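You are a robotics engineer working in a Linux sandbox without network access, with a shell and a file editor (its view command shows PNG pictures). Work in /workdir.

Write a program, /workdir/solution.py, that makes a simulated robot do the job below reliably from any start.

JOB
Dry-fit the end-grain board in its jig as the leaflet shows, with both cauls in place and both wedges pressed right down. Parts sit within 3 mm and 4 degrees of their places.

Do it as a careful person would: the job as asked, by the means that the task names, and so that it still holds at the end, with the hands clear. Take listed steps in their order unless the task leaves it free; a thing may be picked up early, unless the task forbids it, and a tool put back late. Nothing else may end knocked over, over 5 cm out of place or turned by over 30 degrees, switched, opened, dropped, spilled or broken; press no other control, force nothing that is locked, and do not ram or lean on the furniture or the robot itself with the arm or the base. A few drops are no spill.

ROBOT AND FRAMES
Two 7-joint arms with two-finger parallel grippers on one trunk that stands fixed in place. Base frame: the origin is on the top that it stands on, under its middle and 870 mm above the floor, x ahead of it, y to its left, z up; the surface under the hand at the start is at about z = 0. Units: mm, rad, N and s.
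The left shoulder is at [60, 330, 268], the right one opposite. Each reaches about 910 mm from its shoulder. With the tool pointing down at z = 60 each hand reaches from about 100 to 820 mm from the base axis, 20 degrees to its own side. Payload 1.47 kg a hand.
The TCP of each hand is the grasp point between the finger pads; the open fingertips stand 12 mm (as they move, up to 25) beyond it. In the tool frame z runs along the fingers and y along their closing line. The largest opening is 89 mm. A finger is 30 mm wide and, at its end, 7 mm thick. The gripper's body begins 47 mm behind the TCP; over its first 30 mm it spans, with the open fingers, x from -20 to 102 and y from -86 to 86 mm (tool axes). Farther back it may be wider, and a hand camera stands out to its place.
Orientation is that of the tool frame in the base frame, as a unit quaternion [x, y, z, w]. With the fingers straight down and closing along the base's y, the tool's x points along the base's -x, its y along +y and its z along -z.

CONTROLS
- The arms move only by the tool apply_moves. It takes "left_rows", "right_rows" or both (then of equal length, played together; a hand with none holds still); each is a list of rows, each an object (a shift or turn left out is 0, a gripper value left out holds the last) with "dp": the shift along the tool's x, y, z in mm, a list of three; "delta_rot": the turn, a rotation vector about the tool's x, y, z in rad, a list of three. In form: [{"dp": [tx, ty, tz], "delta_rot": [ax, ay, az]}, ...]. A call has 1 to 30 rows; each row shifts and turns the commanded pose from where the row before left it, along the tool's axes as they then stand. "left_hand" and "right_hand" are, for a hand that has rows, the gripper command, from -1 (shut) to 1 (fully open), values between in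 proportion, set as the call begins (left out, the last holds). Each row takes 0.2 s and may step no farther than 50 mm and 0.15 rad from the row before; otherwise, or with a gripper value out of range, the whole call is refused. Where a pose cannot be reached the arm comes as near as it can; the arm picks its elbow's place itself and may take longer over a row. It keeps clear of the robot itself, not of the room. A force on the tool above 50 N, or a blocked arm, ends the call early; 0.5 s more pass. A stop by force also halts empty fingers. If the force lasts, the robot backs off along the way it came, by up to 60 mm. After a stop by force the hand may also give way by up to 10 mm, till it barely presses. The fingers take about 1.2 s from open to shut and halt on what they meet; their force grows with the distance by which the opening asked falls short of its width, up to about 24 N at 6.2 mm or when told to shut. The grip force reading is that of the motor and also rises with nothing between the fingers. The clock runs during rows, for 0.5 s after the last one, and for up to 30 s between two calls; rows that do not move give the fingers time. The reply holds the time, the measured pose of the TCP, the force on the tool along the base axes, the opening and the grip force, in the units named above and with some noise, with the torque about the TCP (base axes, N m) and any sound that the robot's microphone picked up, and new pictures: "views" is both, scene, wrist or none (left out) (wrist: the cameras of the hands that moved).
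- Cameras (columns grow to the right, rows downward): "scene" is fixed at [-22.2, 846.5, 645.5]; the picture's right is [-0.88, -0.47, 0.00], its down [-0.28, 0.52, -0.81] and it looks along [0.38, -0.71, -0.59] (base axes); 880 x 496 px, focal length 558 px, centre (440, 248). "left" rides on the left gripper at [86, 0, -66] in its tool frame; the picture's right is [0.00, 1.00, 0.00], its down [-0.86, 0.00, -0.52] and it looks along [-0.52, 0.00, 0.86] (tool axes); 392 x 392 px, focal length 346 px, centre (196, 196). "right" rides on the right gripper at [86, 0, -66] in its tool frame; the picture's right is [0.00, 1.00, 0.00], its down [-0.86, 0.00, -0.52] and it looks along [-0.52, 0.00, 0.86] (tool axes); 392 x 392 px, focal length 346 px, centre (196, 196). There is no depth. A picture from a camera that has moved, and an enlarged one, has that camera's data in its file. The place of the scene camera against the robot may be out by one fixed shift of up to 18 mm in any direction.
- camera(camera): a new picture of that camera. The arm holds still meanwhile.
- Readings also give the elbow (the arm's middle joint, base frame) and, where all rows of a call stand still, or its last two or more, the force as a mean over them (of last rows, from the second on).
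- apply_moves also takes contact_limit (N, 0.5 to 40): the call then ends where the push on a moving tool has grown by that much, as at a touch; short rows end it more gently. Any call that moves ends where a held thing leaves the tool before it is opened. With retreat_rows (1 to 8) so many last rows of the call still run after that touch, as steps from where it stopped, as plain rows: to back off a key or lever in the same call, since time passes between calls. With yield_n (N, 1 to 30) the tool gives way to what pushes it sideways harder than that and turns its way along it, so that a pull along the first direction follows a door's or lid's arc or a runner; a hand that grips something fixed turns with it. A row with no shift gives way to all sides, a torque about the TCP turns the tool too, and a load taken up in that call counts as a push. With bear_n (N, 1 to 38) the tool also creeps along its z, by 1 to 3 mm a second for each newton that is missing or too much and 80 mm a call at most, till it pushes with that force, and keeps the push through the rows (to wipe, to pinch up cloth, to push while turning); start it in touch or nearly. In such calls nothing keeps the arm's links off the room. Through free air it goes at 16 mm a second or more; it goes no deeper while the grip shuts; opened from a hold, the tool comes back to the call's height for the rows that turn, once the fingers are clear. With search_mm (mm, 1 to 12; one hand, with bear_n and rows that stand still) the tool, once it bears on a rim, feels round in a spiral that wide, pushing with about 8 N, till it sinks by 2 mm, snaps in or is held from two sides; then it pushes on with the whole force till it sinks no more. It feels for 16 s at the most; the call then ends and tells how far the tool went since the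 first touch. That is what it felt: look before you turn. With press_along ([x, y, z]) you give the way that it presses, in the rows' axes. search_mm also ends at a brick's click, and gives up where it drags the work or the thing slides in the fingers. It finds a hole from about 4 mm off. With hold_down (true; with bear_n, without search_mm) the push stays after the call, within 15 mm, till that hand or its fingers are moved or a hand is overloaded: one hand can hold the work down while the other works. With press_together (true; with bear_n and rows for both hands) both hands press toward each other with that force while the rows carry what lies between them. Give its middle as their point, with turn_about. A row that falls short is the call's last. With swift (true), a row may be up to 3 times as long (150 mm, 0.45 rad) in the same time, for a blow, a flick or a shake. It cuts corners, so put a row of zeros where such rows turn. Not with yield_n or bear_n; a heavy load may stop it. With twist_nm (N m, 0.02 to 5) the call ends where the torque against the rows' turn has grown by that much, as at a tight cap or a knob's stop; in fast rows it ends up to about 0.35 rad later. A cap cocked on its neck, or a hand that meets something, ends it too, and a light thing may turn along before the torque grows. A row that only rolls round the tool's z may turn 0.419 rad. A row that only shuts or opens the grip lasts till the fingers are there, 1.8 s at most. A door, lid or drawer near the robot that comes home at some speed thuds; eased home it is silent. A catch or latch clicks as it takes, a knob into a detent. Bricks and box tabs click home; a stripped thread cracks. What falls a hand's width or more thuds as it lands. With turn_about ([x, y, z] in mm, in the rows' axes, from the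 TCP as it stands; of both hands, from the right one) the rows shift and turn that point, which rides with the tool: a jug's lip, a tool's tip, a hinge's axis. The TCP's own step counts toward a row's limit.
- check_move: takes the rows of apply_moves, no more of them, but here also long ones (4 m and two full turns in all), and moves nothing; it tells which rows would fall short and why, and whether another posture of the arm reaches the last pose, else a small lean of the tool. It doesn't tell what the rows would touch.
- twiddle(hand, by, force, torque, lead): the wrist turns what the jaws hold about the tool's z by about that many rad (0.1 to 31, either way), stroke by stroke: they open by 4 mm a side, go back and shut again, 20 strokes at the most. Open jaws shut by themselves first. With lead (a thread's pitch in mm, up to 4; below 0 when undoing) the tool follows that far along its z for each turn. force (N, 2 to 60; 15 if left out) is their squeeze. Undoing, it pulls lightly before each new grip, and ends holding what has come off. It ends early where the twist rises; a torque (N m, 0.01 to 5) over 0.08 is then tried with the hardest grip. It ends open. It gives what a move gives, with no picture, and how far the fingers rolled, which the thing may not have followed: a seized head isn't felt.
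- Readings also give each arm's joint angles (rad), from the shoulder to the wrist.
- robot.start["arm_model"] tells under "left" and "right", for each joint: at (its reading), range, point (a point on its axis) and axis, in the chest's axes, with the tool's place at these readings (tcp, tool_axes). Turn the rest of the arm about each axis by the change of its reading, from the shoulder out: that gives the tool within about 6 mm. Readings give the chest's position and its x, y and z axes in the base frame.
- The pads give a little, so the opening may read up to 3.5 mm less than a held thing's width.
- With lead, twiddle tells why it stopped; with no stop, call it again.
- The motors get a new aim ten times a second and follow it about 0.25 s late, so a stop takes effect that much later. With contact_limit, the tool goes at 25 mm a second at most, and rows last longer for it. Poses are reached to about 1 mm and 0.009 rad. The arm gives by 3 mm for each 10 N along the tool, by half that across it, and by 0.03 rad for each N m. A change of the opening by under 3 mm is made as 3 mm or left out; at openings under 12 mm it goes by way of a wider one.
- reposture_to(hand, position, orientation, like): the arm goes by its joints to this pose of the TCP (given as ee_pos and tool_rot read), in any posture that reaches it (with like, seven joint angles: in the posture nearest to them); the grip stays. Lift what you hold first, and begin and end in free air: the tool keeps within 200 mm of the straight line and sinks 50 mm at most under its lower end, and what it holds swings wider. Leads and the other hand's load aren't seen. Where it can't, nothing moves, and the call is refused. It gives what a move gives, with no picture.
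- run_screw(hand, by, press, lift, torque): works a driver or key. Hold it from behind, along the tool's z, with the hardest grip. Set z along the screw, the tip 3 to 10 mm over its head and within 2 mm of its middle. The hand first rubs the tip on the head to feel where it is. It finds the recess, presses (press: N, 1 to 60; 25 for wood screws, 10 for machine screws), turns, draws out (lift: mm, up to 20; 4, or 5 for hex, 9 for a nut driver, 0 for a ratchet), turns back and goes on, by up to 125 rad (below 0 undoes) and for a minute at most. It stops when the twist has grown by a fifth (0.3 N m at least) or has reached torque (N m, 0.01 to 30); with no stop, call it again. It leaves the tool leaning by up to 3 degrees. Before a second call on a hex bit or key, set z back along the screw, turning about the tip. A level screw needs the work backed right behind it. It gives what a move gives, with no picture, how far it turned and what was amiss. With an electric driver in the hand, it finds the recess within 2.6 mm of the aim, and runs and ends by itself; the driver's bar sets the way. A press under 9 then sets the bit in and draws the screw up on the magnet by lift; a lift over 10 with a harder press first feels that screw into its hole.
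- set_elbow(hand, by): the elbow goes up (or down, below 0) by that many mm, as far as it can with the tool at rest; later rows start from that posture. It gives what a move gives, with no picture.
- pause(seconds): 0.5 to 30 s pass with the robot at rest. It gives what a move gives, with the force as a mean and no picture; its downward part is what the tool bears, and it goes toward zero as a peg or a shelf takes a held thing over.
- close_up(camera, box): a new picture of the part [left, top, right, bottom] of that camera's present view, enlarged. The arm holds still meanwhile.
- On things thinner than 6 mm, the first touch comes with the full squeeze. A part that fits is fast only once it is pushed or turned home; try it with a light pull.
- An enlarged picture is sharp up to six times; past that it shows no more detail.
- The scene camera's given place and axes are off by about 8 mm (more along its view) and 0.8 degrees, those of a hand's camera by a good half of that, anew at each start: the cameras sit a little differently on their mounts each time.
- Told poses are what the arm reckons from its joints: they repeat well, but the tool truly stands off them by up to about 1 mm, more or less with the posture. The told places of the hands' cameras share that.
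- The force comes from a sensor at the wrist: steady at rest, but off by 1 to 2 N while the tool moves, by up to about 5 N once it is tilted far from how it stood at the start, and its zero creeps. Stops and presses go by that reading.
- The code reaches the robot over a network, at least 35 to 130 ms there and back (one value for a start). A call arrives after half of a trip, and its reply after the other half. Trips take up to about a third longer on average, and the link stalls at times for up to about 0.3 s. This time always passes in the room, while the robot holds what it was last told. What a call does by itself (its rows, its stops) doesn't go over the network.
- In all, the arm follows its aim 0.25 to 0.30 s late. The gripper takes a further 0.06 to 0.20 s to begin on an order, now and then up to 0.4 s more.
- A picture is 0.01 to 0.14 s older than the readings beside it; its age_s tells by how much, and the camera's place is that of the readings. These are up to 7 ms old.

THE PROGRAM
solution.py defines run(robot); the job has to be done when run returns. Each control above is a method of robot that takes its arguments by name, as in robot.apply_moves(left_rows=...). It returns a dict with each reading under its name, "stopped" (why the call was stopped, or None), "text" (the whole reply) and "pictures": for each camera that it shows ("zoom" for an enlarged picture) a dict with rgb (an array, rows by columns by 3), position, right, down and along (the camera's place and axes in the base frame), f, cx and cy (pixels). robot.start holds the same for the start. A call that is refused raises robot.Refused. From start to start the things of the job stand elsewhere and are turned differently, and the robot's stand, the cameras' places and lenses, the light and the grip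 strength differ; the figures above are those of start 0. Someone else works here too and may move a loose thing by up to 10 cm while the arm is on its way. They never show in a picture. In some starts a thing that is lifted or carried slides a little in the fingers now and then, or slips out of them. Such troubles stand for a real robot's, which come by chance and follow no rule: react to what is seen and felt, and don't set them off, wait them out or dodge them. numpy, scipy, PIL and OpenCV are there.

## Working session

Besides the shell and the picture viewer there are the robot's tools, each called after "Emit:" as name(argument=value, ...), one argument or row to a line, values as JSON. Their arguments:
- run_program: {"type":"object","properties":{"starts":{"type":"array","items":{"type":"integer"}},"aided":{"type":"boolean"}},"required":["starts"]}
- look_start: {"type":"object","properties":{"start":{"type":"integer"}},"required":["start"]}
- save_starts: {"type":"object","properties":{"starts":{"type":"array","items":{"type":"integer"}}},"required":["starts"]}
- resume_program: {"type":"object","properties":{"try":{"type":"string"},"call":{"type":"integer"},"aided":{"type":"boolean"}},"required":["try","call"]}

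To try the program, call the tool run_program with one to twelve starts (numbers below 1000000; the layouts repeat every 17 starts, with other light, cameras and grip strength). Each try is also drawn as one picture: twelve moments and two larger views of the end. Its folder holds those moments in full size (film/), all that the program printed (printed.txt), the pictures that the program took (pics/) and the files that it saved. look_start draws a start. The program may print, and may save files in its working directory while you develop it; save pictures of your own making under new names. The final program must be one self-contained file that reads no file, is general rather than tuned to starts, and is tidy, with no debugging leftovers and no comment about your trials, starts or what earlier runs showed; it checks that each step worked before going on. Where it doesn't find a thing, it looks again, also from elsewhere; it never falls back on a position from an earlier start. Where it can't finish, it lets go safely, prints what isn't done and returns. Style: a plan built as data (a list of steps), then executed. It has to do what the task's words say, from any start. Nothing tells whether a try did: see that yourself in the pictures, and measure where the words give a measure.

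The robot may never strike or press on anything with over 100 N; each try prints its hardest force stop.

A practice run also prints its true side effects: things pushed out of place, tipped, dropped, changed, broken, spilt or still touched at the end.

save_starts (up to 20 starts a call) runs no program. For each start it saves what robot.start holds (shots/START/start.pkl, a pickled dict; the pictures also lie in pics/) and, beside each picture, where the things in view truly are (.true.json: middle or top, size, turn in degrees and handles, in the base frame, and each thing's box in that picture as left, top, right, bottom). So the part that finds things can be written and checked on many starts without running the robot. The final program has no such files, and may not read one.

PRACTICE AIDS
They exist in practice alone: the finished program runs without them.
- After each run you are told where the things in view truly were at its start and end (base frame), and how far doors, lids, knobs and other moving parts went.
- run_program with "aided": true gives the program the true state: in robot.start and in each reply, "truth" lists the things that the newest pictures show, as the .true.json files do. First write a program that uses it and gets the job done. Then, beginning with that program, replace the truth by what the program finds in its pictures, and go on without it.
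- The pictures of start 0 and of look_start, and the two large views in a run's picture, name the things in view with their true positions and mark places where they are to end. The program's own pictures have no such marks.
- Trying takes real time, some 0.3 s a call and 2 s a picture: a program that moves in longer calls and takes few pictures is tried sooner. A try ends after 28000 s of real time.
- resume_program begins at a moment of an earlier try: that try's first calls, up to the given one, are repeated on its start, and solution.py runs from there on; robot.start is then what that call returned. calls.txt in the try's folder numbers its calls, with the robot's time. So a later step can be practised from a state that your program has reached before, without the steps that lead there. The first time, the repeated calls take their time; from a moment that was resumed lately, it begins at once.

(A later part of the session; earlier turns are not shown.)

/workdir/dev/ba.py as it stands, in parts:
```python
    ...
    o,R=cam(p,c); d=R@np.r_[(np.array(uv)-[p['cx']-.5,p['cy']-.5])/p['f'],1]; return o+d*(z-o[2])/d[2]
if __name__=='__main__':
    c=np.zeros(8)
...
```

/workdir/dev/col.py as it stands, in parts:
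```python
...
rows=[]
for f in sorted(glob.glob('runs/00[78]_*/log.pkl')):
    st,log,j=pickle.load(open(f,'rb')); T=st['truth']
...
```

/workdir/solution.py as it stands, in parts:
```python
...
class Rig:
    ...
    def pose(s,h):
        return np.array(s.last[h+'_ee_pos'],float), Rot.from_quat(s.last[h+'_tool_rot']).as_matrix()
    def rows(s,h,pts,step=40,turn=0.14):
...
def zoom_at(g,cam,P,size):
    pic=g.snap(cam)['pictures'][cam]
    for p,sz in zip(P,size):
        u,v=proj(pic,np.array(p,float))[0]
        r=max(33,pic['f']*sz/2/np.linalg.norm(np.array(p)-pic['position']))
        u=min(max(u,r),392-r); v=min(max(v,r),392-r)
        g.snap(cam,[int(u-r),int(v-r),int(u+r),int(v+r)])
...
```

View /workdir/pics/m.png

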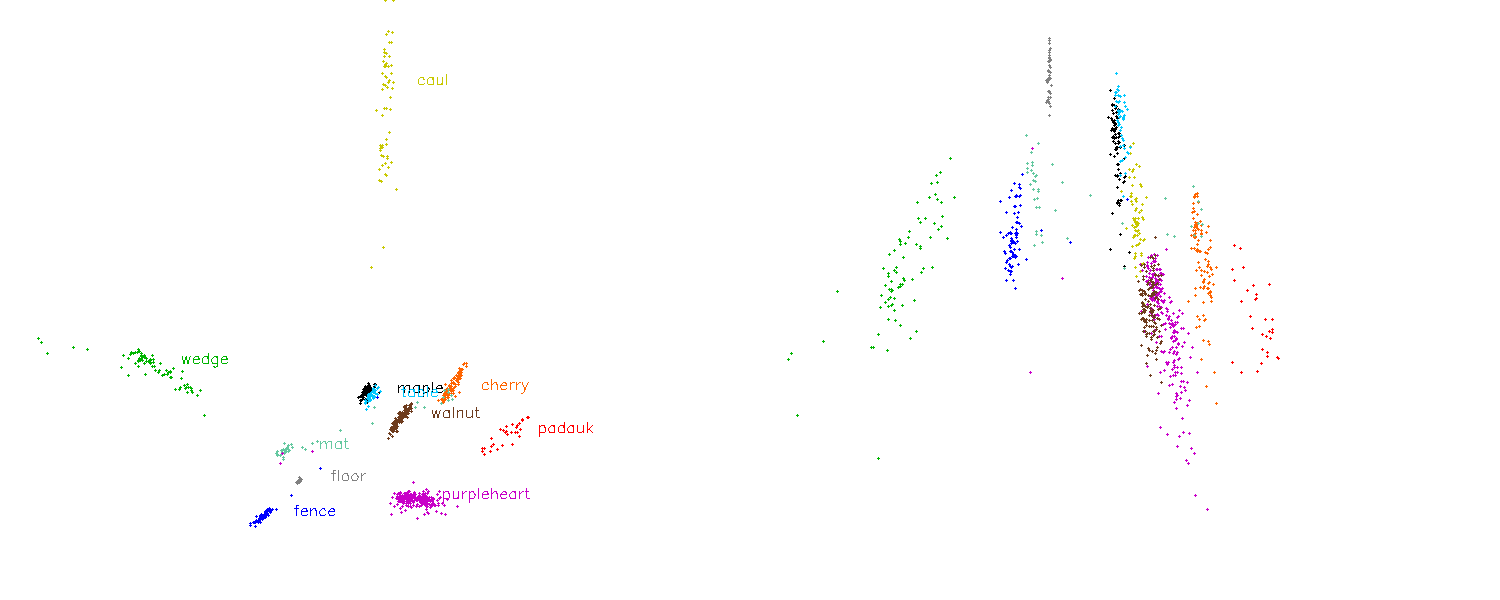

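```bash
cd /workdir; mkdir -p src
cat > build.sh <<'E'
#!/bin/bash
cd /workdir
cat src/*.py > solution.py
cp solution.py dev/sol.py
for extra in "$@"; do cat dev/$extra.py >> solution.py; done
python3 -m py_compile solution.py
E
chmod +x build.sh
cat > src/a_geometry.py <<'E'
"""Dry-fit the end-grain board in its jig: thirteen blocks, two cauls, two wedges.

Everything is found with the hand cameras, which are first calibrated on the jig.
Lengths are in mm, angles in rad, and poses are 4 x 4 matrices.
"""
import itertools
import math
from dataclasses import dataclass
from functools import cached_property

import cv2
import numpy as np
from scipy.spatial.transform import Rotation

QUARTER = math.pi / 2
inverse = np.linalg.inv
norm = np.linalg.norm


# ---------------------------------------------------------------- geometry

def shift(x=0.0, y=0.0, z=0.0):
    pose = np.eye(4)
    pose[:3, 3] = x, y, z
    return pose


def turn(x=0.0, y=0.0, z=0.0):
    pose = np.eye(4)
    pose[:3, :3] = cv2.Rodrigues(np.array([x, y, z], float))[0]
    return pose


def twist(six):
    return shift(*six[:3]) @ turn(*six[3:6])


def moved(pose, points):
    return np.asarray(points, float) @ pose[:3, :3].T + pose[:3, 3]


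def place(pose):
    return pose[:3, 3].copy()


def attitude(pose):
    return shift(*-place(pose)) @ pose


def rotation_vector(pose):
    return Rotation.from_matrix(pose[:3, :3]).as_rotvec()


def bearing(vector):
    return math.atan2(vector[1], vector[0])


def wrapped(angle, period=math.tau):
    return (angle + period / 2) % period - period / 2


def tilt(pose):
    return math.acos(np.clip(pose[2, 2], -1, 1))


def box(xs, ys, zs):
    """A solid: its eight corners, with x changing slowest and z fastest."""
    return np.array(list(itertools.product(xs, ys, zs)), float)


def brick(length, width, height):
    return box((-0.5, 0.5), (-0.5, 0.5), (-0.5, 0.5)) * (length, width, height)


def tapered(foot, top):
    """The solid with the foot of one box and the top of another."""
    solid = foot.copy()
    solid[1::2] = top[1::2]
    return solid


# ---------------------------------------------------------------- the kit

CELL = 36.0
BOARD = 5 * CELL
BLOCK_HEIGHT = 28.0
MAT_TOP = 9.0
JIG_FLOOR = 20.0

# A part's x runs along its length. The wedge's upright face looks toward -y.
SOLIDS = {
    "purpleheart": brick(36, 36, 28),
    "padauk": brick(36, 36, 28),
    "maple": brick(72, 36, 28),
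    "cherry": brick(72, 36, 28),
    "walnut": brick(108, 36, 28),
    "caul": brick(168, 16, 26),
    "wedge": tapered(box((-27, 27), (-10, 4.8), (-23, 23)), brick(54, 20, 46)),
}

# The jig's frame has its origin on the floor in the corner of the two fences.
# Its x runs down the leaflet's view from above, and its y to the right in that view.
JIG_HALF = [
    tapered(box((-20, 0), (-20, 210), (0, 14)), box((-18.8, -1.2), (-18.8, 208.8), (0, 14))),
    tapered(box((210.6, 235), (52, 128), (0, 24)), box((214, 234), (53, 127), (0, 24))),
    tapered(box((204, 214), (52, 60.5), (0, 20)), box((205, 214), (53, 59.5), (0, 20))),
    tapered(box((204, 214), (119.5, 128), (0, 20)), box((205, 214), (120.5, 127), (0, 20))),
]
JIG_RAILS = JIG_HALF + [solid[:, [1, 0, 2]] for solid in JIG_HALF]
JIG_PLATE = box((-20, 235), (-20, 235), (-JIG_FLOOR, 0))
JIG_MIDDLE = (107.5, 107.5, 0.0)


E
cat > src/b_vision.py <<'E'
# ---------------------------------------------------------------- pictures

# Each surface as (log red/green, log green/blue, log brightness) against the jig's floor:
# its look in full light and its look in shade.
SHADES = {
    "purpleheart": ((0.23, -0.05, -0.75), (0.38, -0.03, -1.9)),
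    "padauk": ((0.46, 0.09, -0.8), (0.66, 0.26, -1.9)),
    "maple": ((0.16, 0.25, -0.15), (0.25, 0.40, -1.0)),
    "cherry": ((0.35, 0.23, -0.5), (0.48, 0.42, -1.5)),
    "walnut": ((0.22, 0.14, -0.8), (0.34, 0.28, -1.8)),
    "caul": ((0.20, 0.75, -0.4), (0.27, 1.9, -1.3)),
    "wedge": ((-0.22, 0.24, -0.5), (-0.80, 0.50, -1.8)),
    "rail": ((-0.07, -0.09, -0.55), (-0.17, -0.16, -1.6)),
    "floor": ((0.0, 0.0, 0.15), (0.01, 0.02, -0.7)),
    "mat": ((-0.04, 0.08, -0.3), (-0.06, 0.14, -1.4)),
    "black": ((0.03, 0.0, -1.3), (0.03, 0.0, -2.5)),
}
SHADE_SPREAD = np.array([0.03, 0.04, 0.25], np.float32)


def finger_reach(opening):
    """How far the fingertips stand beyond the TCP."""
    return float(np.interp(opening, (0, 18, 36, 48, 60, 75, 89),
                           (24.2, 25.1, 24.4, 23.2, 21.2, 17.3, 12.0)))


def finger_solids(opening):
    """The thin pad and the thicker back of each finger, in the tool's frame."""
    tip, half = finger_reach(opening), opening / 2
    finger = [box((-16, 16), (half, half + 7), (tip - 60, tip)),
              box((-16, 16), (half, half + 15), (tip - 60, tip - 8))]
    return finger + [solid * (1, -1, 1) for solid in finger]


def sample(image, pixels):
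    """The image's values at these pixels, and 0 outside it."""
    pixels = pixels.astype(np.float32)
    return cv2.remap(image, pixels[..., 0], pixels[..., 1], cv2.INTER_LINEAR)


def blurred(image, sigma):
    return cv2.GaussianBlur(image, (0, 0), sigma)


def camera_pose(picture):
    axes = np.column_stack([picture[name] for name in ("right", "down", "along")])
    return shift(*picture["position"]) @ turn(*Rotation.from_matrix(axes).as_rotvec())


class Lens:
    """What is known of a hand camera: its told mount, and how it differs from what is told."""

    def __init__(self, mount):
        self.mount = mount
        self.offset = np.eye(4)
        self.zoom = 1.0
        self.white = None


class View:
    """One picture of a hand camera."""

    def __init__(self, picture, lens, opening):
        self.lens, self.opening = lens, opening
        self.told = camera_pose(picture)
        self.tool = self.told @ inverse(lens.mount)
        self.focal = picture["f"]
        self.centre = np.array([picture["cx"], picture["cy"]]) - 0.5
        self.rgb = np.asarray(picture["rgb"], np.float32)
        red, green, blue = cv2.split(np.log(blurred(self.rgb, 0.8) + 4))
        self.shade = cv2.merge([red - green, green - blue, (red + green + blue) / 3])

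    def project(self, points, pose=np.eye(4)):
        seen = moved(inverse(self.told @ self.lens.offset) @ pose, points)
        rays = seen[..., :2] / np.maximum(seen[..., 2:], 5.0)
        return rays * self.focal * self.lens.zoom + self.centre

    def scale(self, point):
        """Pixels to the millimetre at a point."""
        return self.focal / norm(point - place(self.told))

    def cover(self, solids, pose):
        mask = np.zeros(self.rgb.shape[:2], np.uint8)
        for solid in solids:
            corners = np.round(self.project(solid, pose)).astype(np.int32)
            cv2.fillConvexPoly(mask, cv2.convexHull(corners), 1)
        return mask

    @cached_property
    def clear(self):
        """1 where the picture shows something other than the hand's own fingers."""
        fingers = self.cover(finger_solids(self.opening), self.tool)
        fingers[[0, -1]] = fingers[:, [0, -1]] = 1
        return 1 - cv2.dilate(fingers, np.ones((7, 7), np.uint8)).astype(np.float32)

    @cached_property
    def belief(self):
        """For each surface, how likely each pixel is to show it."""
        shade = (self.shade - self.lens.white) / SHADE_SPREAD
        likeness = {}
        for name, ends in SHADES.items():
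            lit, dark = np.float32(ends) / SHADE_SPREAD
            span = dark - lit
            part = np.clip((shade - lit) @ span / (span @ span), 0, 1)
            miss = shade - lit - part[..., None] * span
            likeness[name] = (1 + np.einsum("ijk,ijk->ij", miss, miss) / 4) ** -4
        total = sum(likeness.values()) + 1e-6
        belief = {name: value / total for name, value in likeness.items()}
        belief["maple"] *= 0.3 + 0.7 * self.grain()
        return belief

    def grain(self):
        """Near 1 on figured wood and near 0 on the bench, which has the colour of maple."""
        light = self.shade[..., 2]
        ripple = np.abs(blurred(light, 0.6) - blurred(light, 2.0))
        level = cv2.medianBlur(np.clip(ripple * 4000, 0, 255).astype(np.uint8), 9) / 4000
        return np.clip((level - 0.005) / 0.005, 0, 1).astype(np.float32)

    def balance(self, mask):
        """Take these pixels as the camera's picture of the jig's floor."""
        self.lens.white = np.median(self.shade[mask], axis=0)
        self.__dict__.pop("belief", None)


# ---------------------------------------------------------------- fitting outlines

@dataclass
class Marks:
    """Points of a model's outline, and where a view shows an edge beside each of them."""
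    view: View
    points: np.ndarray
    normals: np.ndarray
    pixels: np.ndarray
    weights: np.ndarray

    def misses(self, pose):
        return np.sum((self.view.project(self.points, pose) - self.pixels) * self.normals, axis=1)


def outline(view, solids, pose, per_edge):
    """Points on the outline that solids have in a view, with its outward directions."""
    corners = [view.project(solid, pose).astype(np.float32) for solid in solids]
    rings = [cv2.convexHull(flat, returnPoints=False).ravel() for flat in corners]
    sides = [flat[np.roll(ring, -1)] - flat[ring] for flat, ring in zip(corners, rings)]
    outward = [side[:, ::-1] * (1, -1) / (norm(side, axis=1)[:, None] + 1e-6) for side in sides]
    steps = np.linspace(0.12, 0.88, per_edge)[:, None, None]
    points, normals = [], []
    for i, (solid, ring) in enumerate(zip(solids, rings)):
        long = norm(sides[i], axis=1) > 7
        spots = (solid[ring] * (1 - steps) + solid[np.roll(ring, -1)] * steps)[:, long].reshape(-1, 3)
        pixels = view.project(spots, pose)[:, None]
        bare = np.ones(len(spots), bool)
        for j in set(range(len(solids))) - {i}:
            bare &= np.sum((pixels - corners[j][rings[j]]) * outward[j], axis=2).max(axis=1) > 3
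        points.append(spots[bare])
        normals.append(np.tile(outward[i][long], (per_edge, 1))[bare])
    return np.concatenate(points), np.concatenate(normals)


def find_marks(view, solids, pose, surface, reach, per_edge=10):
    """Look up to `reach` mm to either side of an outline for the place where a surface ends."""
    points, normals = outline(view, solids, pose, per_edge)
    pixels = view.project(points, pose)
    if len(points):
        keep = sample(view.clear, pixels[None])[0] > 0.99
        points, normals, pixels = points[keep], normals[keep], pixels[keep]
    if not len(points):
        return Marks(view, points, normals, pixels, np.zeros(0))
    span = max(3, round(reach * view.scale(moved(pose, points.mean(axis=0)))))
    along = np.arange(-span - 4, span + 4.1, 0.5)
    lines = pixels[:, None] + along[:, None] * normals[:, None]
    step_filter = np.float32([[1] * 7 + [0] * 3 + [-1] * 7]) / 7
    step = cv2.filter2D(sample(view.belief[surface], lines), -1, step_filter)
    step = np.clip(step, 0, 0.5) * 2 * sample(view.clear, lines)
    change = norm(np.gradient(sample(view.rgb, lines) ** 0.75, axis=1), axis=2)
    change = cv2.GaussianBlur(change, (7, 1), 1.2)
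    merit = (step * change * np.exp(-0.5 * (along / span) ** 2))[:, 7:-7]
    rows, best = np.arange(len(points)), merit[:, 1:-1].argmax(axis=1) + 1
    before, peak, after = (merit[rows, best + k] for k in (-1, 0, 1))
    fraction = np.clip(0.5 * (after - before) / np.maximum(2 * peak - before - after, 1e-6), -1, 1)
    offset = along[best + 7] + 0.5 * fraction
    weights = np.minimum(2 * step[rows, best + 7], 1) * np.minimum(peak / 0.3, 1)
    return Marks(view, points, normals, pixels + offset[:, None] * normals, weights)


def adjust(views, solids, surface, pose_of, spread, reaches, per_edge=10):
    """The numbers, each about as large as its spread, that lay an outline on the edges seen."""
    spread = np.asarray(spread, float)
    guess = np.zeros(len(spread))
    for reach in reaches:
        pose = pose_of(guess * spread)
        found = [find_marks(view, solids, pose, surface, reach, per_edge) for view in views]
        trust = np.concatenate([marks.weights for marks in found])
        slack = np.concatenate([
            np.full(len(marks.weights), max(0.7, 0.25 * reach * marks.view.scale(place(pose))))
            for marks in found])

        def misses(numbers):
            trial = pose_of(numbers * spread)
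            return np.concatenate([marks.misses(trial) for marks in found])

        miss = misses(guess)
        slope = np.column_stack([(misses(guess + 0.01 * unit) - miss) / 0.01
                                 for unit in np.eye(len(guess))])
        change = np.zeros(len(guess))
        for _ in range(4):
            weight = trust / (slack ** 2 + (miss + slope @ change) ** 2) / 4
            weighted = slope.T * weight
            change = -np.linalg.solve(weighted @ slope + np.eye(len(guess)), weighted @ miss + guess)
        guess += change
    return pose_of(guess * spread)


def agreement(views, solids, surface, pose):
    """From 0 to 1: how well the views bear out the colour and the outline of solids at a pose."""
    edges, fills = [], []
    for view in views:
        marks = find_marks(view, solids, pose, surface, 3)
        inside = view.cover(solids, pose) * view.clear > 0
        if len(marks.weights) >= 12 and inside.any():
            slack = 1.0 + 0.5 * view.scale(place(pose))
            edges.append(np.mean(marks.weights * np.exp(-0.5 * (marks.misses(pose) / slack) ** 2)))
            fills.append(min(1.0, view.belief[surface][inside].mean() / 0.8))
    return float(np.mean(edges) * np.mean(fills)) if edges else 0.0


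def plan_grid(centre, radius, pitch):
    steps = np.arange(-radius, radius + 1, pitch)
    return np.dstack(np.meshgrid(centre[0] + steps, centre[1] + steps))


def plan_map(views, surface, grid, heights):
    """Seen from above: how likely each spot is to be filled by a surface at all these heights."""
    total, count = 0.0, 0.0
    for view in views:
        layers = [view.project(np.dstack([grid, np.full(grid.shape[:2], z)])) for z in heights]
        shown = np.min([sample(view.clear, pixels) for pixels in layers], axis=0)
        total += shown * np.min([sample(view.belief[surface], pixels) for pixels in layers], axis=0)
        count += shown
    return total / np.maximum(count, 1)


def stencil(solids, pose, pitch):
    """The footprint of solids on a grid that has the frame's origin at its middle."""
    flats = [moved(pose, solid)[:, :2] / pitch for solid in solids]
    half = int(np.abs(flats).max()) + 4
    mask = np.zeros((2 * half + 1, 2 * half + 1), np.float32)
    for flat in flats:
        cv2.fillConvexPoly(mask, cv2.convexHull(np.round(flat + half).astype(np.int32)), 1)
    return mask


def match(plan, mask):
    """How much fuller a map is within a footprint than just around it, for each of its spots."""
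    rim = cv2.dilate(mask, np.ones((7, 7), np.uint8)) - mask
    kernel = mask / mask.sum() - 0.7 * rim / rim.sum()
    return cv2.filter2D(plan, -1, kernel, borderType=cv2.BORDER_CONSTANT)


# ---------------------------------------------------------------- finding the jig

def find_jig(view):
    """The jig's pose as one view shows it, or None. This also sets the camera's white."""
    red_green, green_blue, light = cv2.split(view.shade)
    pale = (np.abs(red_green) < 0.14) & (np.abs(green_blue) < 0.25) & (light > np.median(light))
    if not pale.any():
        return None
    view.balance(pale & (light >= np.median(light[pale])))
    grid = plan_grid(place(view.told), 300, 3)
    plan = plan_map([view], "rail", grid, [JIG_FLOOR + 14])
    options = []
    for yaw in np.arange(0, math.tau, 0.06):
        turned = turn(z=yaw) @ inverse(shift(*JIG_MIDDLE))
        _, score, _, (column, row) = cv2.minMaxLoc(match(plan, stencil(JIG_RAILS, turned, 3)))
        options.append((score, shift(*grid[row, column], JIG_FLOOR) @ turned))
    score, rough = max(options, key=lambda option: option[0])
    floor = view.cover([box((20, 190), (20, 190), (0, 0))], rough) * view.clear > 0
    if score < 0.4 or not floor.any():
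        return None
    view.balance(floor)
    return adjust([view], JIG_RAILS, "rail", lambda d: rough @ shift(d[0], d[1]) @ turn(z=d[2]),
                  (10, 10, 0.05), (10, 6, 3))


def calibrate(views, rough):
    """Fit a camera's mount and focal length to its views of the jig; gives the jig's pose."""
    lens = views[0].lens

    def pose_of(d):
        lens.offset, lens.zoom = twist(d[:6]), 1 + d[6]
        return rough @ shift(*d[7:10]) @ turn(z=d[10])

    spread = (4, 4, 4, 0.008, 0.008, 0.008, 0.008, 8, 8, 0.3, 0.03)
    return adjust(views, JIG_RAILS, "rail", pose_of, spread, (14, 10, 6, 3, 2, 2), per_edge=16)


# ---------------------------------------------------------------- finding parts

@dataclass(eq=False)
class Part:
    kind: str
    pose: np.ndarray
    score: float = 1.0

    @property
    def solid(self):
        return moved(self.pose, SOLIDS[self.kind])

    @property
    def upright(self):
        return tilt(self.pose) < 0.12


def size_of(kind):
    return np.ptp(SOLIDS[kind], axis=0)


def likenesses(kind):
    """The turns that leave a part looking as it did."""
    corners = set(map(tuple, SOLIDS[kind].round(1)))
    turns = [turn(*vector) for vector in Rotation.create_group("O").as_rotvec()]
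    return [t for t in turns if set(map(tuple, moved(t, SOLIDS[kind]).round(1))) == corners]


LIKENESSES = {kind: likenesses(kind) for kind in SOLIDS}


def rests(kind):
    """The ways in which a part can lie on a level top, the usual one first."""
    ways = [turn(), turn(x=QUARTER)]
    if kind == "wedge":
        ways += [turn(x=-QUARTER), turn(y=QUARTER), turn(x=math.pi)]
    elif kind in ("maple", "cherry"):
        ways.append(turn(y=QUARTER))
    return ways


def fit_part(views, kind, rough, spread, reaches, axes=np.eye(4)):
    """Fit a part near a rough pose. It shifts and turns about its middle, along these axes."""
    frame = shift(*place(rough)) @ attitude(axes)
    rest = inverse(frame) @ rough
    pose = adjust(views, [SOLIDS[kind]], kind, lambda d: frame @ twist(d) @ rest, spread, reaches)
    return Part(kind, pose, agreement(views, [SOLIDS[kind]], kind, pose))


def best_of(parts):
    return max(parts, key=lambda part: part.score)


def levelled(part, ground):
    """The pose of a part if it stands upright where it is, on a top of this height."""
    x, y, _ = place(part.pose)
    return shift(x, y, ground + size_of(part.kind)[2] / 2) @ turn(z=bearing(part.pose[:, 0]))


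def settle(views, part, grounds):
    """Take a part as standing upright on one of the known tops, if the views allow it."""
    pose = max((part.pose @ like for like in LIKENESSES[part.kind]), key=lambda p: round(p[2, 2], 3))
    part = Part(part.kind, pose, part.score)
    foot = pose[2, 3] - size_of(part.kind)[2] / 2
    ground = min(grounds, key=lambda z: abs(z - foot))
    if tilt(pose) < 0.3:
        level = fit_part(views, part.kind, levelled(part, ground), (4, 4, 0, 0, 0, 0.1), (4, 3, 2))
        if level.score > part.score - 0.08:
            return Part(part.kind, level.pose, max(level.score, part.score) + 0.03)
    return part


def identify(views, kind, spot, grounds):
    """The part that best explains a patch of its colour at a spot, however it may lie there."""
    grid = plan_grid(spot, size_of(kind)[0] / 2 + 50, 2)
    near = norm(grid - spot[:2], axis=2) < size_of(kind)[0] / 2 + 6
    found = []
    for rest, ground in itertools.product(rests(kind), grounds[:2]):
        height = np.ptp(moved(rest, SOLIDS[kind])[:, 2])
        plan = plan_map(views, kind, grid, (ground + height / 3, ground + height))
        options = []
        for yaw in np.arange(0, math.pi, math.pi / 36):
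            scores = match(plan, stencil([SOLIDS[kind]], turn(z=yaw) @ rest, 2))
            _, score, _, (column, row) = cv2.minMaxLoc(scores, near.astype(np.uint8))
            options.append((score, shift(*grid[row, column], ground + height / 2) @ turn(z=yaw)))
        rough = max(options, key=lambda option: option[0])[1]
        for yaw in np.arange(4) * QUARTER if kind == "wedge" else (0,):
            part = fit_part(views, kind, rough @ turn(z=yaw) @ rest,
                            (8, 8, 10, 0.25, 0.25, 0.25), (9, 7, 5, 3, 2))
            found.append(settle(views, part, grounds))
        if best_of(found).score > 0.9 and best_of(found).upright:
            break
    return best_of(found)


def find_parts(views, kind, centre, radius, grounds_at, known=()):
    """All parts of a kind that the views show around a centre, apart from the known solids."""
    grid = plan_grid(centre, radius, 2)
    plan = plan_map(views, kind, grid, [MAT_TOP + 22])

    def wipe(solid):
        corners = np.round((solid[:, :2] - grid[0, 0]) / 2).astype(np.int32)
        cv2.fillConvexPoly(plan, cv2.convexHull(corners), 0)
        cv2.polylines(plan, [cv2.convexHull(corners)], True, 0, 5)

    for solid in known:
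        wipe(solid)
    masks = [stencil([SOLIDS[kind]], turn(z=yaw), 2) for yaw in np.arange(0, math.pi, math.pi / 18)]
    parts = []
    for _ in range(8):
        scores = np.max([match(plan, mask) for mask in masks], axis=0)
        _, score, _, (column, row) = cv2.minMaxLoc(scores)
        if score < 0.25:
            break
        spot = grid[row, column]
        part = identify(views, kind, spot, grounds_at(spot))
        fresh = all(norm(place(part.pose) - solid.mean(axis=0)) > 14
                    for solid in [*known, *(other.solid for other in parts)])
        if part.score > 0.45 and fresh:
            parts.append(part)
        wipe(part.solid)
        wipe(moved(shift(*spot), brick(16, 16, 0)))
    return parts


E
cat > dev/t_vis.py <<'E'
import sys,pickle,glob,time; sys.path.insert(0,'dev')
from sol import *
cv2.setNumThreads(1)
np.set_printoptions(suppress=True,linewidth=200)
def load(f):
    st,log,j=pickle.load(open(f,'rb')); out={}
    for h in ('left','right'):
        tool=shift(*st[h+'_ee_pos'])@turn(*Rotation.from_quat(st[h+'_tool_rot']).as_rotvec())
        lens=Lens(inverse(tool)@camera_pose(st['pictures'][h]))
        V=[View(x[2]['pictures'][h],lens,89) for x in log if x[0]==h and x[1] is None]
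        rough=find_jig(V[2]); jig=calibrate(V[2:7],rough)
        out[h]=V,jig
    return st,out
def one(f):
    t0=time.time(); st,out=load(f); s=f.split('/')[1][9:]; txt=''
    parts=[]
    for h,sg in (('left',1),('right',-1)):
        V,jig=out[h]; L=V[0].lens
        if 'cal' in sys.argv: txt+=f"{s} {h[0]} {place(jig).round(1)} {math.degrees(wrapped(bearing(jig[:,0])-math.pi)):.2f} {place(L.offset).round(1)} {np.degrees(rotation_vector(L.offset)).round(2)} {L.zoom:.4f} {[round(agreement([v],JIG_RAILS,'rail',jig),2) for v in V[2:7]]}\n"; continue
        c=moved(jig,JIG_MIDDLE)+[0,sg*300,0]
        for k in SOLIDS: parts+=find_parts(V[:2],k,c,230,lambda s:(9,0,20,37,48))
    if 'cal' in sys.argv: return txt[:-1]
    errs=[]
    for t in st['truth']:
        k=[k for k in SOLIDS if k in t['name']]
        if not k: continue
        p=min((p for p in parts if p.kind==k[0]),key=lambda p:norm(place(p.pose)-t['centre']))
        per={'wedge':360,'purpleheart':90,'padauk':90}.get(k[0],180)
        dy=wrapped(math.degrees(bearing(p.pose[:,0]))-t['yaw']+(90 if k[0]=='wedge' else 0),per)
        e=norm(place(p.pose)-t['centre']); errs.append(e)
        if e>2.2 or abs(dy)>2.5: txt+=f"\n   BAD {k[0]} {t['centre']} {place(p.pose).round(1)} dy {dy:.0f} tilt {math.degrees(tilt(p.pose)):.0f} sc {p.score:.2f}"
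    pickle.dump(parts,open(f.replace('log.pkl','parts.pkl'),'wb'))
    return f"{s} {time.time()-t0:.0f}s e{np.mean(errs):.1f} "+' '.join(k[:3]+':'+','.join('%d%s'%(p.score*100,'' if p.upright else 'T') for p in parts if p.kind==k) for k in SOLIDS)+txt
if __name__=='__main__':
    from multiprocessing import Pool
    with Pool(2) as P:
        for r in P.imap(one,sorted(glob.glob('runs/00[78]_*/log.pkl'))): print(r)
E
./build.sh; export OMP_NUM_THREADS=1 OPENBLAS_NUM_THREADS=1; time python3 dev/t_vis.py cal
```

```text
0 l [416.4 159.   20. ] 0.13 [ 0.2  0.9 -0. ] [0.33 0.25 0.18] 1.0036 [0.93, 0.93, 0.97, 0.93, 0.89]
0 r [418.7 158.7  19.9] -0.16 [-1.  -6.7 -3.6] [-0.53  0.   -0.24] 1.0013 [0.92, 0.94, 0.95, 0.86, 0.92]
15 l [416.2  58.   19.9] -0.07 [ 0.7 -2.5 -7.7] [0.26 0.32 0.75] 1.0009 [0.94, 0.94, 0.96, 0.92, 0.87]
15 r [416.7  58.4  19.9] -0.06 [-2.1 -0.2  1.3] [-0.01 -0.03 -0.14] 1.0030 [0.95, 0.95, 0.96, 0.92, 0.89]
1 l [417.1   6.3  19.9] -0.26 [ 3.8 -4.3  1.3] [ 0.11 -0.56 -0.07] 1.0004 [0.94, 0.92, 0.96, 0.94, 0.91]
1 r [417.9   7.   20.1] -0.19 [-2.8  2.3  7.3] [ 0.03  0.85 -0.1 ] 1.0023 [0.95, 0.94, 0.97, 0.9, 0.88]
10 l [416.6  58.5  20. ] -0.15 [ 4.7 -4.2 -7.4] [-0.05 -0.21  0.18] 1.0005 [0.95, 0.94, 0.96, 0.92, 0.89]
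10 r [417.3  57.5  20. ] -0.19 [-4.1 -2.8 10.7] [-0.11  0.23 -0.47] 1.0048 [0.97, 0.95, 0.97, 0.92, 0.89]
11 l [416.3 108.1  20. ] -0.03 [-2.8  2.2 -6.6] [-0.06 -0.09 -0.59] 0.9983 [0.92, 0.93, 0.97, 0.94, 0.91]
11 r [417.  107.3  19.9] -0.10 [ 1.3 -6.4  3.1] [0.17 0.2  0.59] 1.0039 [0.93, 0.94, 0.95, 0.88, 0.88]
12 l [417.5 157.1  20.1] -0.06 [-8.5 -4.1  7.4] [-0.03  0.9  -0.12] 1.0005 [0.9, 0.93, 0.97, 0.91, 0.89]
12 r [418.4 156.8  20. ] -0.37 [ -2.7   0.2 -11.8] [-0.46  0.04  0.74] 1.0061 [0.95, 0.95, 0.94, 0.88, 0.89]
14 l [416.4 -42.4  20. ] 0.02 [  0.    3.5 -18.4] [-0.48 -0.09  0.1 ] 0.9994 [0.95, 0.94, 0.97, 0.96, 0.92]
14 r [417.1 -42.4  19.9] -0.05 [ 2.6 -4.9  5.7] [-0.51 -0.35 -0.24] 1.0013 [0.96, 0.92, 0.97, 0.89, 0.93]
3 l [417.4   7.6  20. ] -0.08 [ 0.  -0.5 -1.3] [ 0.08  0.13 -0.13] 1.0032 [0.95, 0.93, 0.96, 0.93, 0.92]
3 r [418.2   9.9  19.9] 0.00 [-4.   2.5 -1. ] [ 0.06 -0.11 -0.09] 1.0095 [0.96, 0.94, 0.93, 0.91, 0.88]
4 l [416.4  58.8  20. ] 0.27 [ 1.2 -3.8  3.9] [-0.14 -0.06  0.04] 0.9987 [0.93, 0.93, 0.97, 0.94, 0.92]
4 r [417.5  56.9  19.9] -0.20 [-0.7  2.6 -7.9] [-0.35  0.48 -0.29] 1.0038 [0.94, 0.94, 0.95, 0.89, 0.9]
5 l [416.7   8.3  19.9] 0.04 [5.  2.6 0.1] [ 0.56  0.41 -0.16] 1.0028 [0.96, 0.95, 0.96, 0.94, 0.88]
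5 r [417.1   7.3  20.1] -0.09 [2.3 0.4 6. ] [-0.05 -0.11  0.08] 1.0028 [0.96, 0.94, 0.97, 0.91, 0.87]
6 l [417.2  57.3  19.9] -0.06 [-2.9 -4.6 -0.8] [-0.2   0.34  0.06] 1.0009 [0.94, 0.94, 0.95, 0.92, 0.9]
6 r [417.9  57.3  20.2] -0.11 [-4.1 -1.1  0.5] [-0.09  0.45  0.4 ] 1.0037 [0.95, 0.94, 0.97, 0.92, 0.91]
7 l [416.3 108.9  19.9] 0.22 [-3.6  0.7 -5.6] [ 0.4  -0.38 -0.12] 1.0013 [0.84, 0.87, 0.93, 0.93, 0.91]
7 r [417.7 108.7  20. ] -0.10 [-2.5 -4.   3.6] [-0.06  0.2   0.2 ] 1.0042 [0.9, 0.94, 0.95, 0.9, 0.91]
8 l [416.3 -41.1  20. ] 0.28 [-3.8 -1.3  4.2] [ 0.34 -0.03  0.06] 0.9994 [0.93, 0.92, 0.94, 0.95, 0.89]
8 r [416.3 -44.1  20.3] -0.13 [-0.4 -1.1  2.1] [-0.21  0.06  0.12] 1.0016 [0.94, 0.91, 0.95, 0.8, 0.81]
9 l [417.7 157.3  20. ] -0.19 [ 0.2 -2.   2.4] [-0.06 -0.09  0.53] 0.9994 [0.94, 0.95, 0.96, 0.92, 0.92]
9 r [417.8 157.7  19.8] -0.19 [-1.1  0.6  6.8] [-0.39  0.02  0.08] 1.0016 [0.95, 0.95, 0.96, 0.92, 0.89]
real	0m12.303s
user	0m22.452s
sys	0m1.257s
```

```bash
cd /workdir; export OMP_NUM_THREADS=1 OPENBLAS_NUM_THREADS=1; sed -i 's/spread = (4, 4, 4, 0.008, 0.008, 0.008, 0.008, 8, 8, 0.3, 0.03)/spread = (6, 6, 10, 0.01, 0.01, 0.01, 0.002, 10, 10, 0.3, 0.03)/' src/b_vision.py; ./build.sh; time python3 dev/t_vis.py
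```

```text
0 14s e5.8 pur:101,98,93,100 pad:87 map:89T,84,49 che:96T,98 wal:100,101,99,96,46T,62T,54T cau:90 wed:93,100
   BAD maple [279.0, 457.0, 23.0] [276.8 457.3  23.3] dy 2 tilt 8 sc 0.89
   BAD cherry [266.0, 355.0, 23.0] [263.1 358.2  16. ] dy -2 tilt 14 sc 0.96
   BAD padauk [212.0, 483.0, 23.0] [211.2 483.8  23. ] dy 3 tilt 0 sc 0.87
   BAD caul [426.0, -279.0, 22.0] [ 371.4 -255.2   22. ] dy 0 tilt 0 sc 0.91
15 13s e4.7 pur:102,102,99,101 pad:95 map:93,93,46,45 che:97,98 wal:101,101,101,101,45T,49T cau:92 wed:93,87T
   BAD cherry [276.0, 249.0, 23.0] [274.2 251.1  18.6] dy 1 tilt 6 sc 0.97
   BAD wedge [290.0, -295.0, 32.0] [ 290.1 -294.5   32. ] dy 179 tilt 0 sc 0.93
   BAD caul [425.0, -355.0, 22.0] [ 370.3 -354.1   22. ] dy 1 tilt 0 sc 0.93
   BAD wedge [337.0, -375.0, 19.0] [ 334.  -375.    17.2] dy 179 tilt 85 sc 0.88
1 14s e6.2 pur:101,100,100,98 pad:98 map:94,89,51,45T che:96,97 wal:94,98,99,82,47T,46T,63T cau:93 wed:94,98
   BAD walnut [440.0, 335.0, 23.0] [442.7 336.7  14. ] dy -1 tilt 0 sc 0.83
   BAD cherry [280.0, 190.0, 23.0] [279.8 190.7  14. ] dy -0 tilt 0 sc 0.97
   BAD padauk [433.0, 258.0, 23.0] [433.6 255.9  23. ] dy 1 tilt 0 sc 0.98
   BAD maple [211.0, 150.0, 23.0] [209.  151.3  14. ] dy -0 tilt 0 sc 0.90
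   BAD caul [423.0, -391.0, 22.0] [ 368.  -395.4   22. ] dy 0 tilt 0 sc 0.93
10 13s e5.3 pur:101,99,98,100 pad:97 map:93,78,48 che:95,92 wal:102,101,101,101,60T,58T cau:92 wed:90,101
   BAD maple [280.0, 343.0, 23.0] [277.7 343.5  21.8] dy 1 tilt 7 sc 0.93
   BAD cherry [278.0, 227.0, 23.0] [276.6 228.6  19.8] dy 0 tilt 5 sc 0.96
   BAD maple [198.0, 293.0, 23.0] [194.4 298.1  14. ] dy -0 tilt 0 sc 0.79
   BAD wedge [296.0, -326.0, 32.0] [ 295.6 -327.3   32. ] dy -179 tilt 0 sc 0.90
   BAD caul [425.0, -355.0, 22.0] [ 369.8 -355.4   22. ] dy 1 tilt 0 sc 0.92
11 13s e6.2 pur:101,99,100,99 pad:90 map:90,95,51T che:96T,96 wal:100,101,101,100,45 cau:92 wed:101,100
   BAD cherry [267.0, 314.0, 23.0] [263.7 316.8  16.4] dy -1 tilt 12 sc 0.96
   BAD caul [448.0, -325.0, 22.0] [ 369.4 -305.6   22. ] dy 5 tilt 0 sc 0.92
12 16s e9.0 pur:100,99,94,95 pad:94 map:83T,65,45T,45T,46 che:96T,89T wal:101,97,99,97,46T,56T cau:82 wed:91,97
   BAD cherry [270.0, 332.0, 23.0] [267.8 333.   17. ] dy -1 tilt 11 sc 0.97
   BAD maple [193.0, 403.0, 23.0] [186.8 406.2  15.1] dy -3 tilt 22 sc 0.83
   BAD purpleheart [187.0, -339.0, 23.0] [ 185.  -339.5   18.8] dy -1 tilt 6 sc 0.96
   BAD caul [370.0, -255.0, 22.0] [ 448.8 -216.8   22. ] dy 22 tilt 0 sc 0.82
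14 13s e6.1 pur:94,101,92,97 pad:89 map:86,96,54 che:97T,98 wal:101,101,100,90,56T,46T,45T cau:94 wed:93,95
   BAD purpleheart [184.0, 29.0, 23.0] [182.7  29.4  20.3] dy -0 tilt 4 sc 0.95
   BAD walnut [437.0, 295.0, 23.0] [438.2 298.4  14. ] dy -1 tilt 0 sc 0.91
   BAD cherry [280.0, 154.0, 23.0] [278.1 156.4  15.7] dy -1 tilt 11 sc 0.98
   BAD padauk [184.0, 275.0, 23.0] [181.1 279.9  14. ] dy 2 tilt 0 sc 0.90
   BAD purpleheart [176.0, -501.0, 23.0] [ 174.3 -503.    18.2] dy 0 tilt 6 sc 0.93
   BAD caul [425.0, -455.0, 22.0] [ 369.8 -455.6   22. ] dy 1 tilt 0 sc 0.95
3 13s e5.2 pur:100,95,98,99 pad:87 map:90T,73T che:97T,91 wal:99,101,90,80,66T,47T cau:90 wed:100,97
   BAD purpleheart [185.0, 105.0, 23.0] [184.7 104.7  20.3] dy 0 tilt 6 sc 0.96
   BAD maple [310.0, 271.0, 23.0] [309.9 273.6  17.8] dy 2 tilt 9 sc 0.90
   BAD cherry [280.0, 190.0, 23.0] [278.4 191.6  16.6] dy -1 tilt 10 sc 0.98
   BAD maple [203.0, 168.0, 23.0] [200.8 167.6  21.9] dy 2 tilt 79 sc 0.73
   BAD caul [363.0, -395.0, 22.0] [ 364.  -392.5   22. ] dy 1 tilt 0 sc 0.90
   BAD caul [417.0, -392.0, 22.0] [ 364.  -392.5   22. ] dy 1 tilt 0 sc 0.90
4 14s e5.3 pur:99,96,102,100 pad:86 map:91,81,49,46 che:94,88 wal:100,99,100,84,47T,57T cau:90 wed:100,99
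   BAD purpleheart [180.0, 185.0, 23.0] [179.1 184.3  20.9] dy 1 tilt 5 sc 0.96
   BAD maple [272.0, 387.0, 23.0] [269.6 386.6  23. ] dy 3 tilt 0 sc 0.91
   BAD cherry [267.0, 284.0, 23.0] [265.1 288.1  14. ] dy 1 tilt 0 sc 0.95
   BAD padauk [195.0, 388.0, 23.0] [193.  386.5  23. ] dy -2 tilt 0 sc 0.87
   BAD caul [425.0, -355.0, 22.0] [ 370.3 -356.2   22. ] dy 1 tilt 0 sc 0.91
5 14s e4.5 pur:101,99,97,100 pad:89 map:86,89T,46 che:90,98 wal:101,100,101,100,59T,47T cau:91 wed:100,98
   BAD cherry [259.0, 217.0, 23.0] [257.5 220.   14. ] dy -0 tilt 0 sc 0.91
   BAD caul [425.0, -405.0, 22.0] [ 369.7 -405.2   22. ] dy 0 tilt 0 sc 0.91
6 14s e4.2 pur:100,101,98,98 pad:98 map:87T,83,49,51T che:95,91 wal:100,99,100,99,47T,46T cau:94 wed:98,98
   BAD caul [425.0, -355.0, 22.0] [ 370.9 -355.7   22. ] dy 1 tilt 0 sc 0.94
7 14s e4.9 pur:95,100,98,93 pad:80T map:89,89,47T,47,45T che:98,99 wal:100,100,93,84,50T,45T,52T cau:91 wed:91,95
   BAD padauk [194.0, 429.0, 23.0] [193.7 426.7  24.1] dy 3 tilt 87 sc 0.80
   BAD maple [210.0, 305.0, 23.0] [207. 308.  14.] dy 2 tilt 0 sc 0.90
   BAD wedge [290.0, -245.0, 32.0] [ 290.5 -244.4   32. ] dy 180 tilt 0 sc 0.92
   BAD caul [425.0, -305.0, 22.0] [ 370.1 -304.4   22. ] dy 1 tilt 0 sc 0.92
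8 14s e5.6 pur:99,98,100,95 pad:85 map:90,85,48T che:96T,99 wal:99,98,100,92,49T,60T cau:93 wed:98,98
   BAD maple [281.0, 236.0, 23.0] [278.9 240.7  14. ] dy 1 tilt 0 sc 0.90
   BAD cherry [283.0, 133.0, 23.0] [280.7 134.2  17.6] dy -1 tilt 10 sc 0.96
   BAD padauk [228.0, 274.0, 23.0] [226.9 273.   23. ] dy 4 tilt 0 sc 0.86
   BAD purpleheart [229.0, -543.0, 23.0] [ 227.3 -544.4   23. ] dy 0 tilt 0 sc 0.96
   BAD caul [425.0, -455.0, 22.0] [ 368.9 -456.4   22. ] dy -0 tilt 0 sc 0.93
9 14s e5.0 pur:96,97,97,100 pad:96 map:91T,82,49,51T,48 che:97T,96 wal:100,99,100,96,52T,65 cau:94 wed:95,102
   BAD cherry [280.0, 340.0, 23.0] [278.2 341.1  17.7] dy -1 tilt 10 sc 0.98
   BAD maple [210.0, 355.0, 23.0] [205.6 356.6  17.1] dy -1 tilt 16 sc 0.91
   BAD caul [425.0, -255.0, 22.0] [ 370.5 -254.9   22. ] dy 1 tilt 0 sc 0.95
real	1m38.006s
user	3m9.688s
sys	0m0.520s
```

```bash
cd /workdir; export OMP_NUM_THREADS=1 OPENBLAS_NUM_THREADS=1; cat > dev/t_col.py <<'E'
from t_vis import *
def truth_parts(T):
    out=[]
    for t in T:
        k=[k for k in SOLIDS if k in t['name']]
        if k and not t['tilt']: out.append(Part(k[0],shift(*t['centre'])@turn(z=math.radians(t['yaw']-(90 if k[0]=='wedge' else 0)))))
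    return out
if __name__=='__main__':
  S={}
  rng=np.random.default_rng(0)
  for f in sorted(glob.glob('runs/00[78]_*/log.pkl')):
    if 'start15' in f: continue
    st,out=load(f); parts=truth_parts(st['truth'])
    for h in out:
        V,jig=out[h]
        for i,v in enumerate(V):
            def add(n,m):
                X=(v.shade-v.lens.white)[(m>0)&(v.clear>0)]
                if len(X): S.setdefault(n,[]).append(X[rng.choice(len(X),min(len(X),60),replace=False)])
            k=5 if i<7 else 11; K=np.ones((k,k),np.uint8)
            ps=[p for p in parts if moved(inverse(v.told),p.solid)[:,2].min()>30]
            cov=[v.cover([p.solid],np.eye(4)) for p in ps]; tot=np.sum(cov,0)
            for p,c in zip(ps,cov):
                top=v.cover([p.solid[1::2]],np.eye(4)); only=((tot==1)&(c>0)).astype(np.uint8)
                add(p.kind,cv2.erode(top*only,K)); add(p.kind+'/s',cv2.erode(only,K)*(1-top))
            if 2<=i<7:
                add('rail',cv2.erode(v.cover(JIG_RAILS,jig),K)); add('floor',v.cover([box((10,195),(10,195),(0,0))],jig))
            sg=1 if h=='left' else -1
            c=moved(jig,JIG_MIDDLE)
            if h=='left' and (i<2): add('mat',cv2.erode((v.cover([box((200,420),(c[1]+200,c[1]+400),(9,9))],np.eye(4))*(tot==0)).astype(np.uint8),K))
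  S={k:np.concatenate(v) for k,v in S.items()}; pickle.dump(S,open('dev/S.pkl','wb'))
  for k in sorted(S):
    X=S[k]; o=np.argsort(X[:,2]); line='%14s'%k
    for a,b in ((0.9,1),(0.35,0.65),(0,0.1)):
        Y=X[o[int(a*len(o)):int(b*len(o))]]; m=np.median(Y,0); sd=1.48*np.median(np.abs(Y-m),0)
        line+=' | %5.2f %5.2f %5.2f ±%.3f %.3f'%(*m,*sd[:2])
    print(line)
E
python3 dev/t_col.py
```

```text
          caul |  0.21  1.03 -0.42 ±0.012 0.192 |  0.22  1.38 -0.69 ±0.012 0.236 |  0.23  1.48 -1.15 ±0.023 0.554
        caul/s |  0.21  1.11 -0.75 ±0.018 0.205 |  0.22  1.34 -1.21 ±0.021 0.355 |  0.23  1.50 -1.67 ±0.025 0.321
        cherry |  0.36  0.26 -0.57 ±0.015 0.023 |  0.39  0.30 -0.80 ±0.021 0.040 |  0.40  0.33 -1.16 ±0.028 0.042
      cherry/s |  0.37  0.30 -0.90 ±0.024 0.036 |  0.39  0.38 -1.44 ±0.049 0.067 |  0.43  0.47 -2.05 ±0.052 0.089
         floor | -0.00 -0.00  0.08 ±0.005 0.007 | -0.00 -0.00 -0.07 ±0.006 0.008 | -0.01 -0.01 -0.37 ±0.012 0.019
         maple |  0.15  0.25 -0.16 ±0.009 0.015 |  0.17  0.27 -0.35 ±0.013 0.020 |  0.18  0.27 -0.69 ±0.019 0.028
       maple/s |  0.15  0.23 -0.48 ±0.022 0.041 |  0.16  0.30 -0.99 ±0.033 0.075 |  0.18  0.36 -1.45 ±0.037 0.065
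           mat | -0.05  0.08 -0.26 ±0.009 0.017 | -0.05  0.08 -0.50 ±0.012 0.014 | -0.04  0.09 -0.83 ±0.012 0.017
        padauk |  0.47  0.09 -0.76 ±0.037 0.028 |  0.52  0.15 -0.99 ±0.049 0.041 |  0.55  0.16 -1.27 ±0.056 0.058
      padauk/s |  0.60  0.23 -1.26 ±0.056 0.047 |  0.67  0.34 -1.77 ±0.051 0.076 |  0.72  0.38 -2.24 ±0.074 0.101
   purpleheart |  0.26 -0.06 -0.81 ±0.023 0.016 |  0.29 -0.06 -1.04 ±0.032 0.020 |  0.34 -0.08 -1.51 ±0.031 0.031
 purpleheart/s |  0.32 -0.09 -1.24 ±0.044 0.050 |  0.36 -0.06 -1.66 ±0.050 0.066 |  0.39 -0.04 -2.11 ±0.065 0.087
          rail | -0.05 -0.08 -0.44 ±0.024 0.026 | -0.10 -0.12 -0.78 ±0.039 0.034 | -0.20 -0.20 -1.51 ±0.050 0.054
        walnut |  0.25  0.18 -0.80 ±0.021 0.028 |  0.25  0.19 -1.02 ±0.022 0.030 |  0.27  0.21 -1.23 ±0.028 0.041
      walnut/s |  0.26  0.20 -1.19 ±0.030 0.045 |  0.29  0.29 -1.73 ±0.050 0.072 |  0.32  0.37 -2.26 ±0.047 0.074
         wedge | -0.29  0.28 -0.52 ±0.034 0.034 | -0.39  0.36 -0.88 ±0.047 0.030 | -0.48  0.39 -1.27 ±0.121 0.048
       wedge/s | -0.31  0.30 -0.89 ±0.089 0.045 | -0.53  0.39 -1.38 ±0.196 0.057 | -0.58  0.48 -1.92 ±0.182 0.083
```

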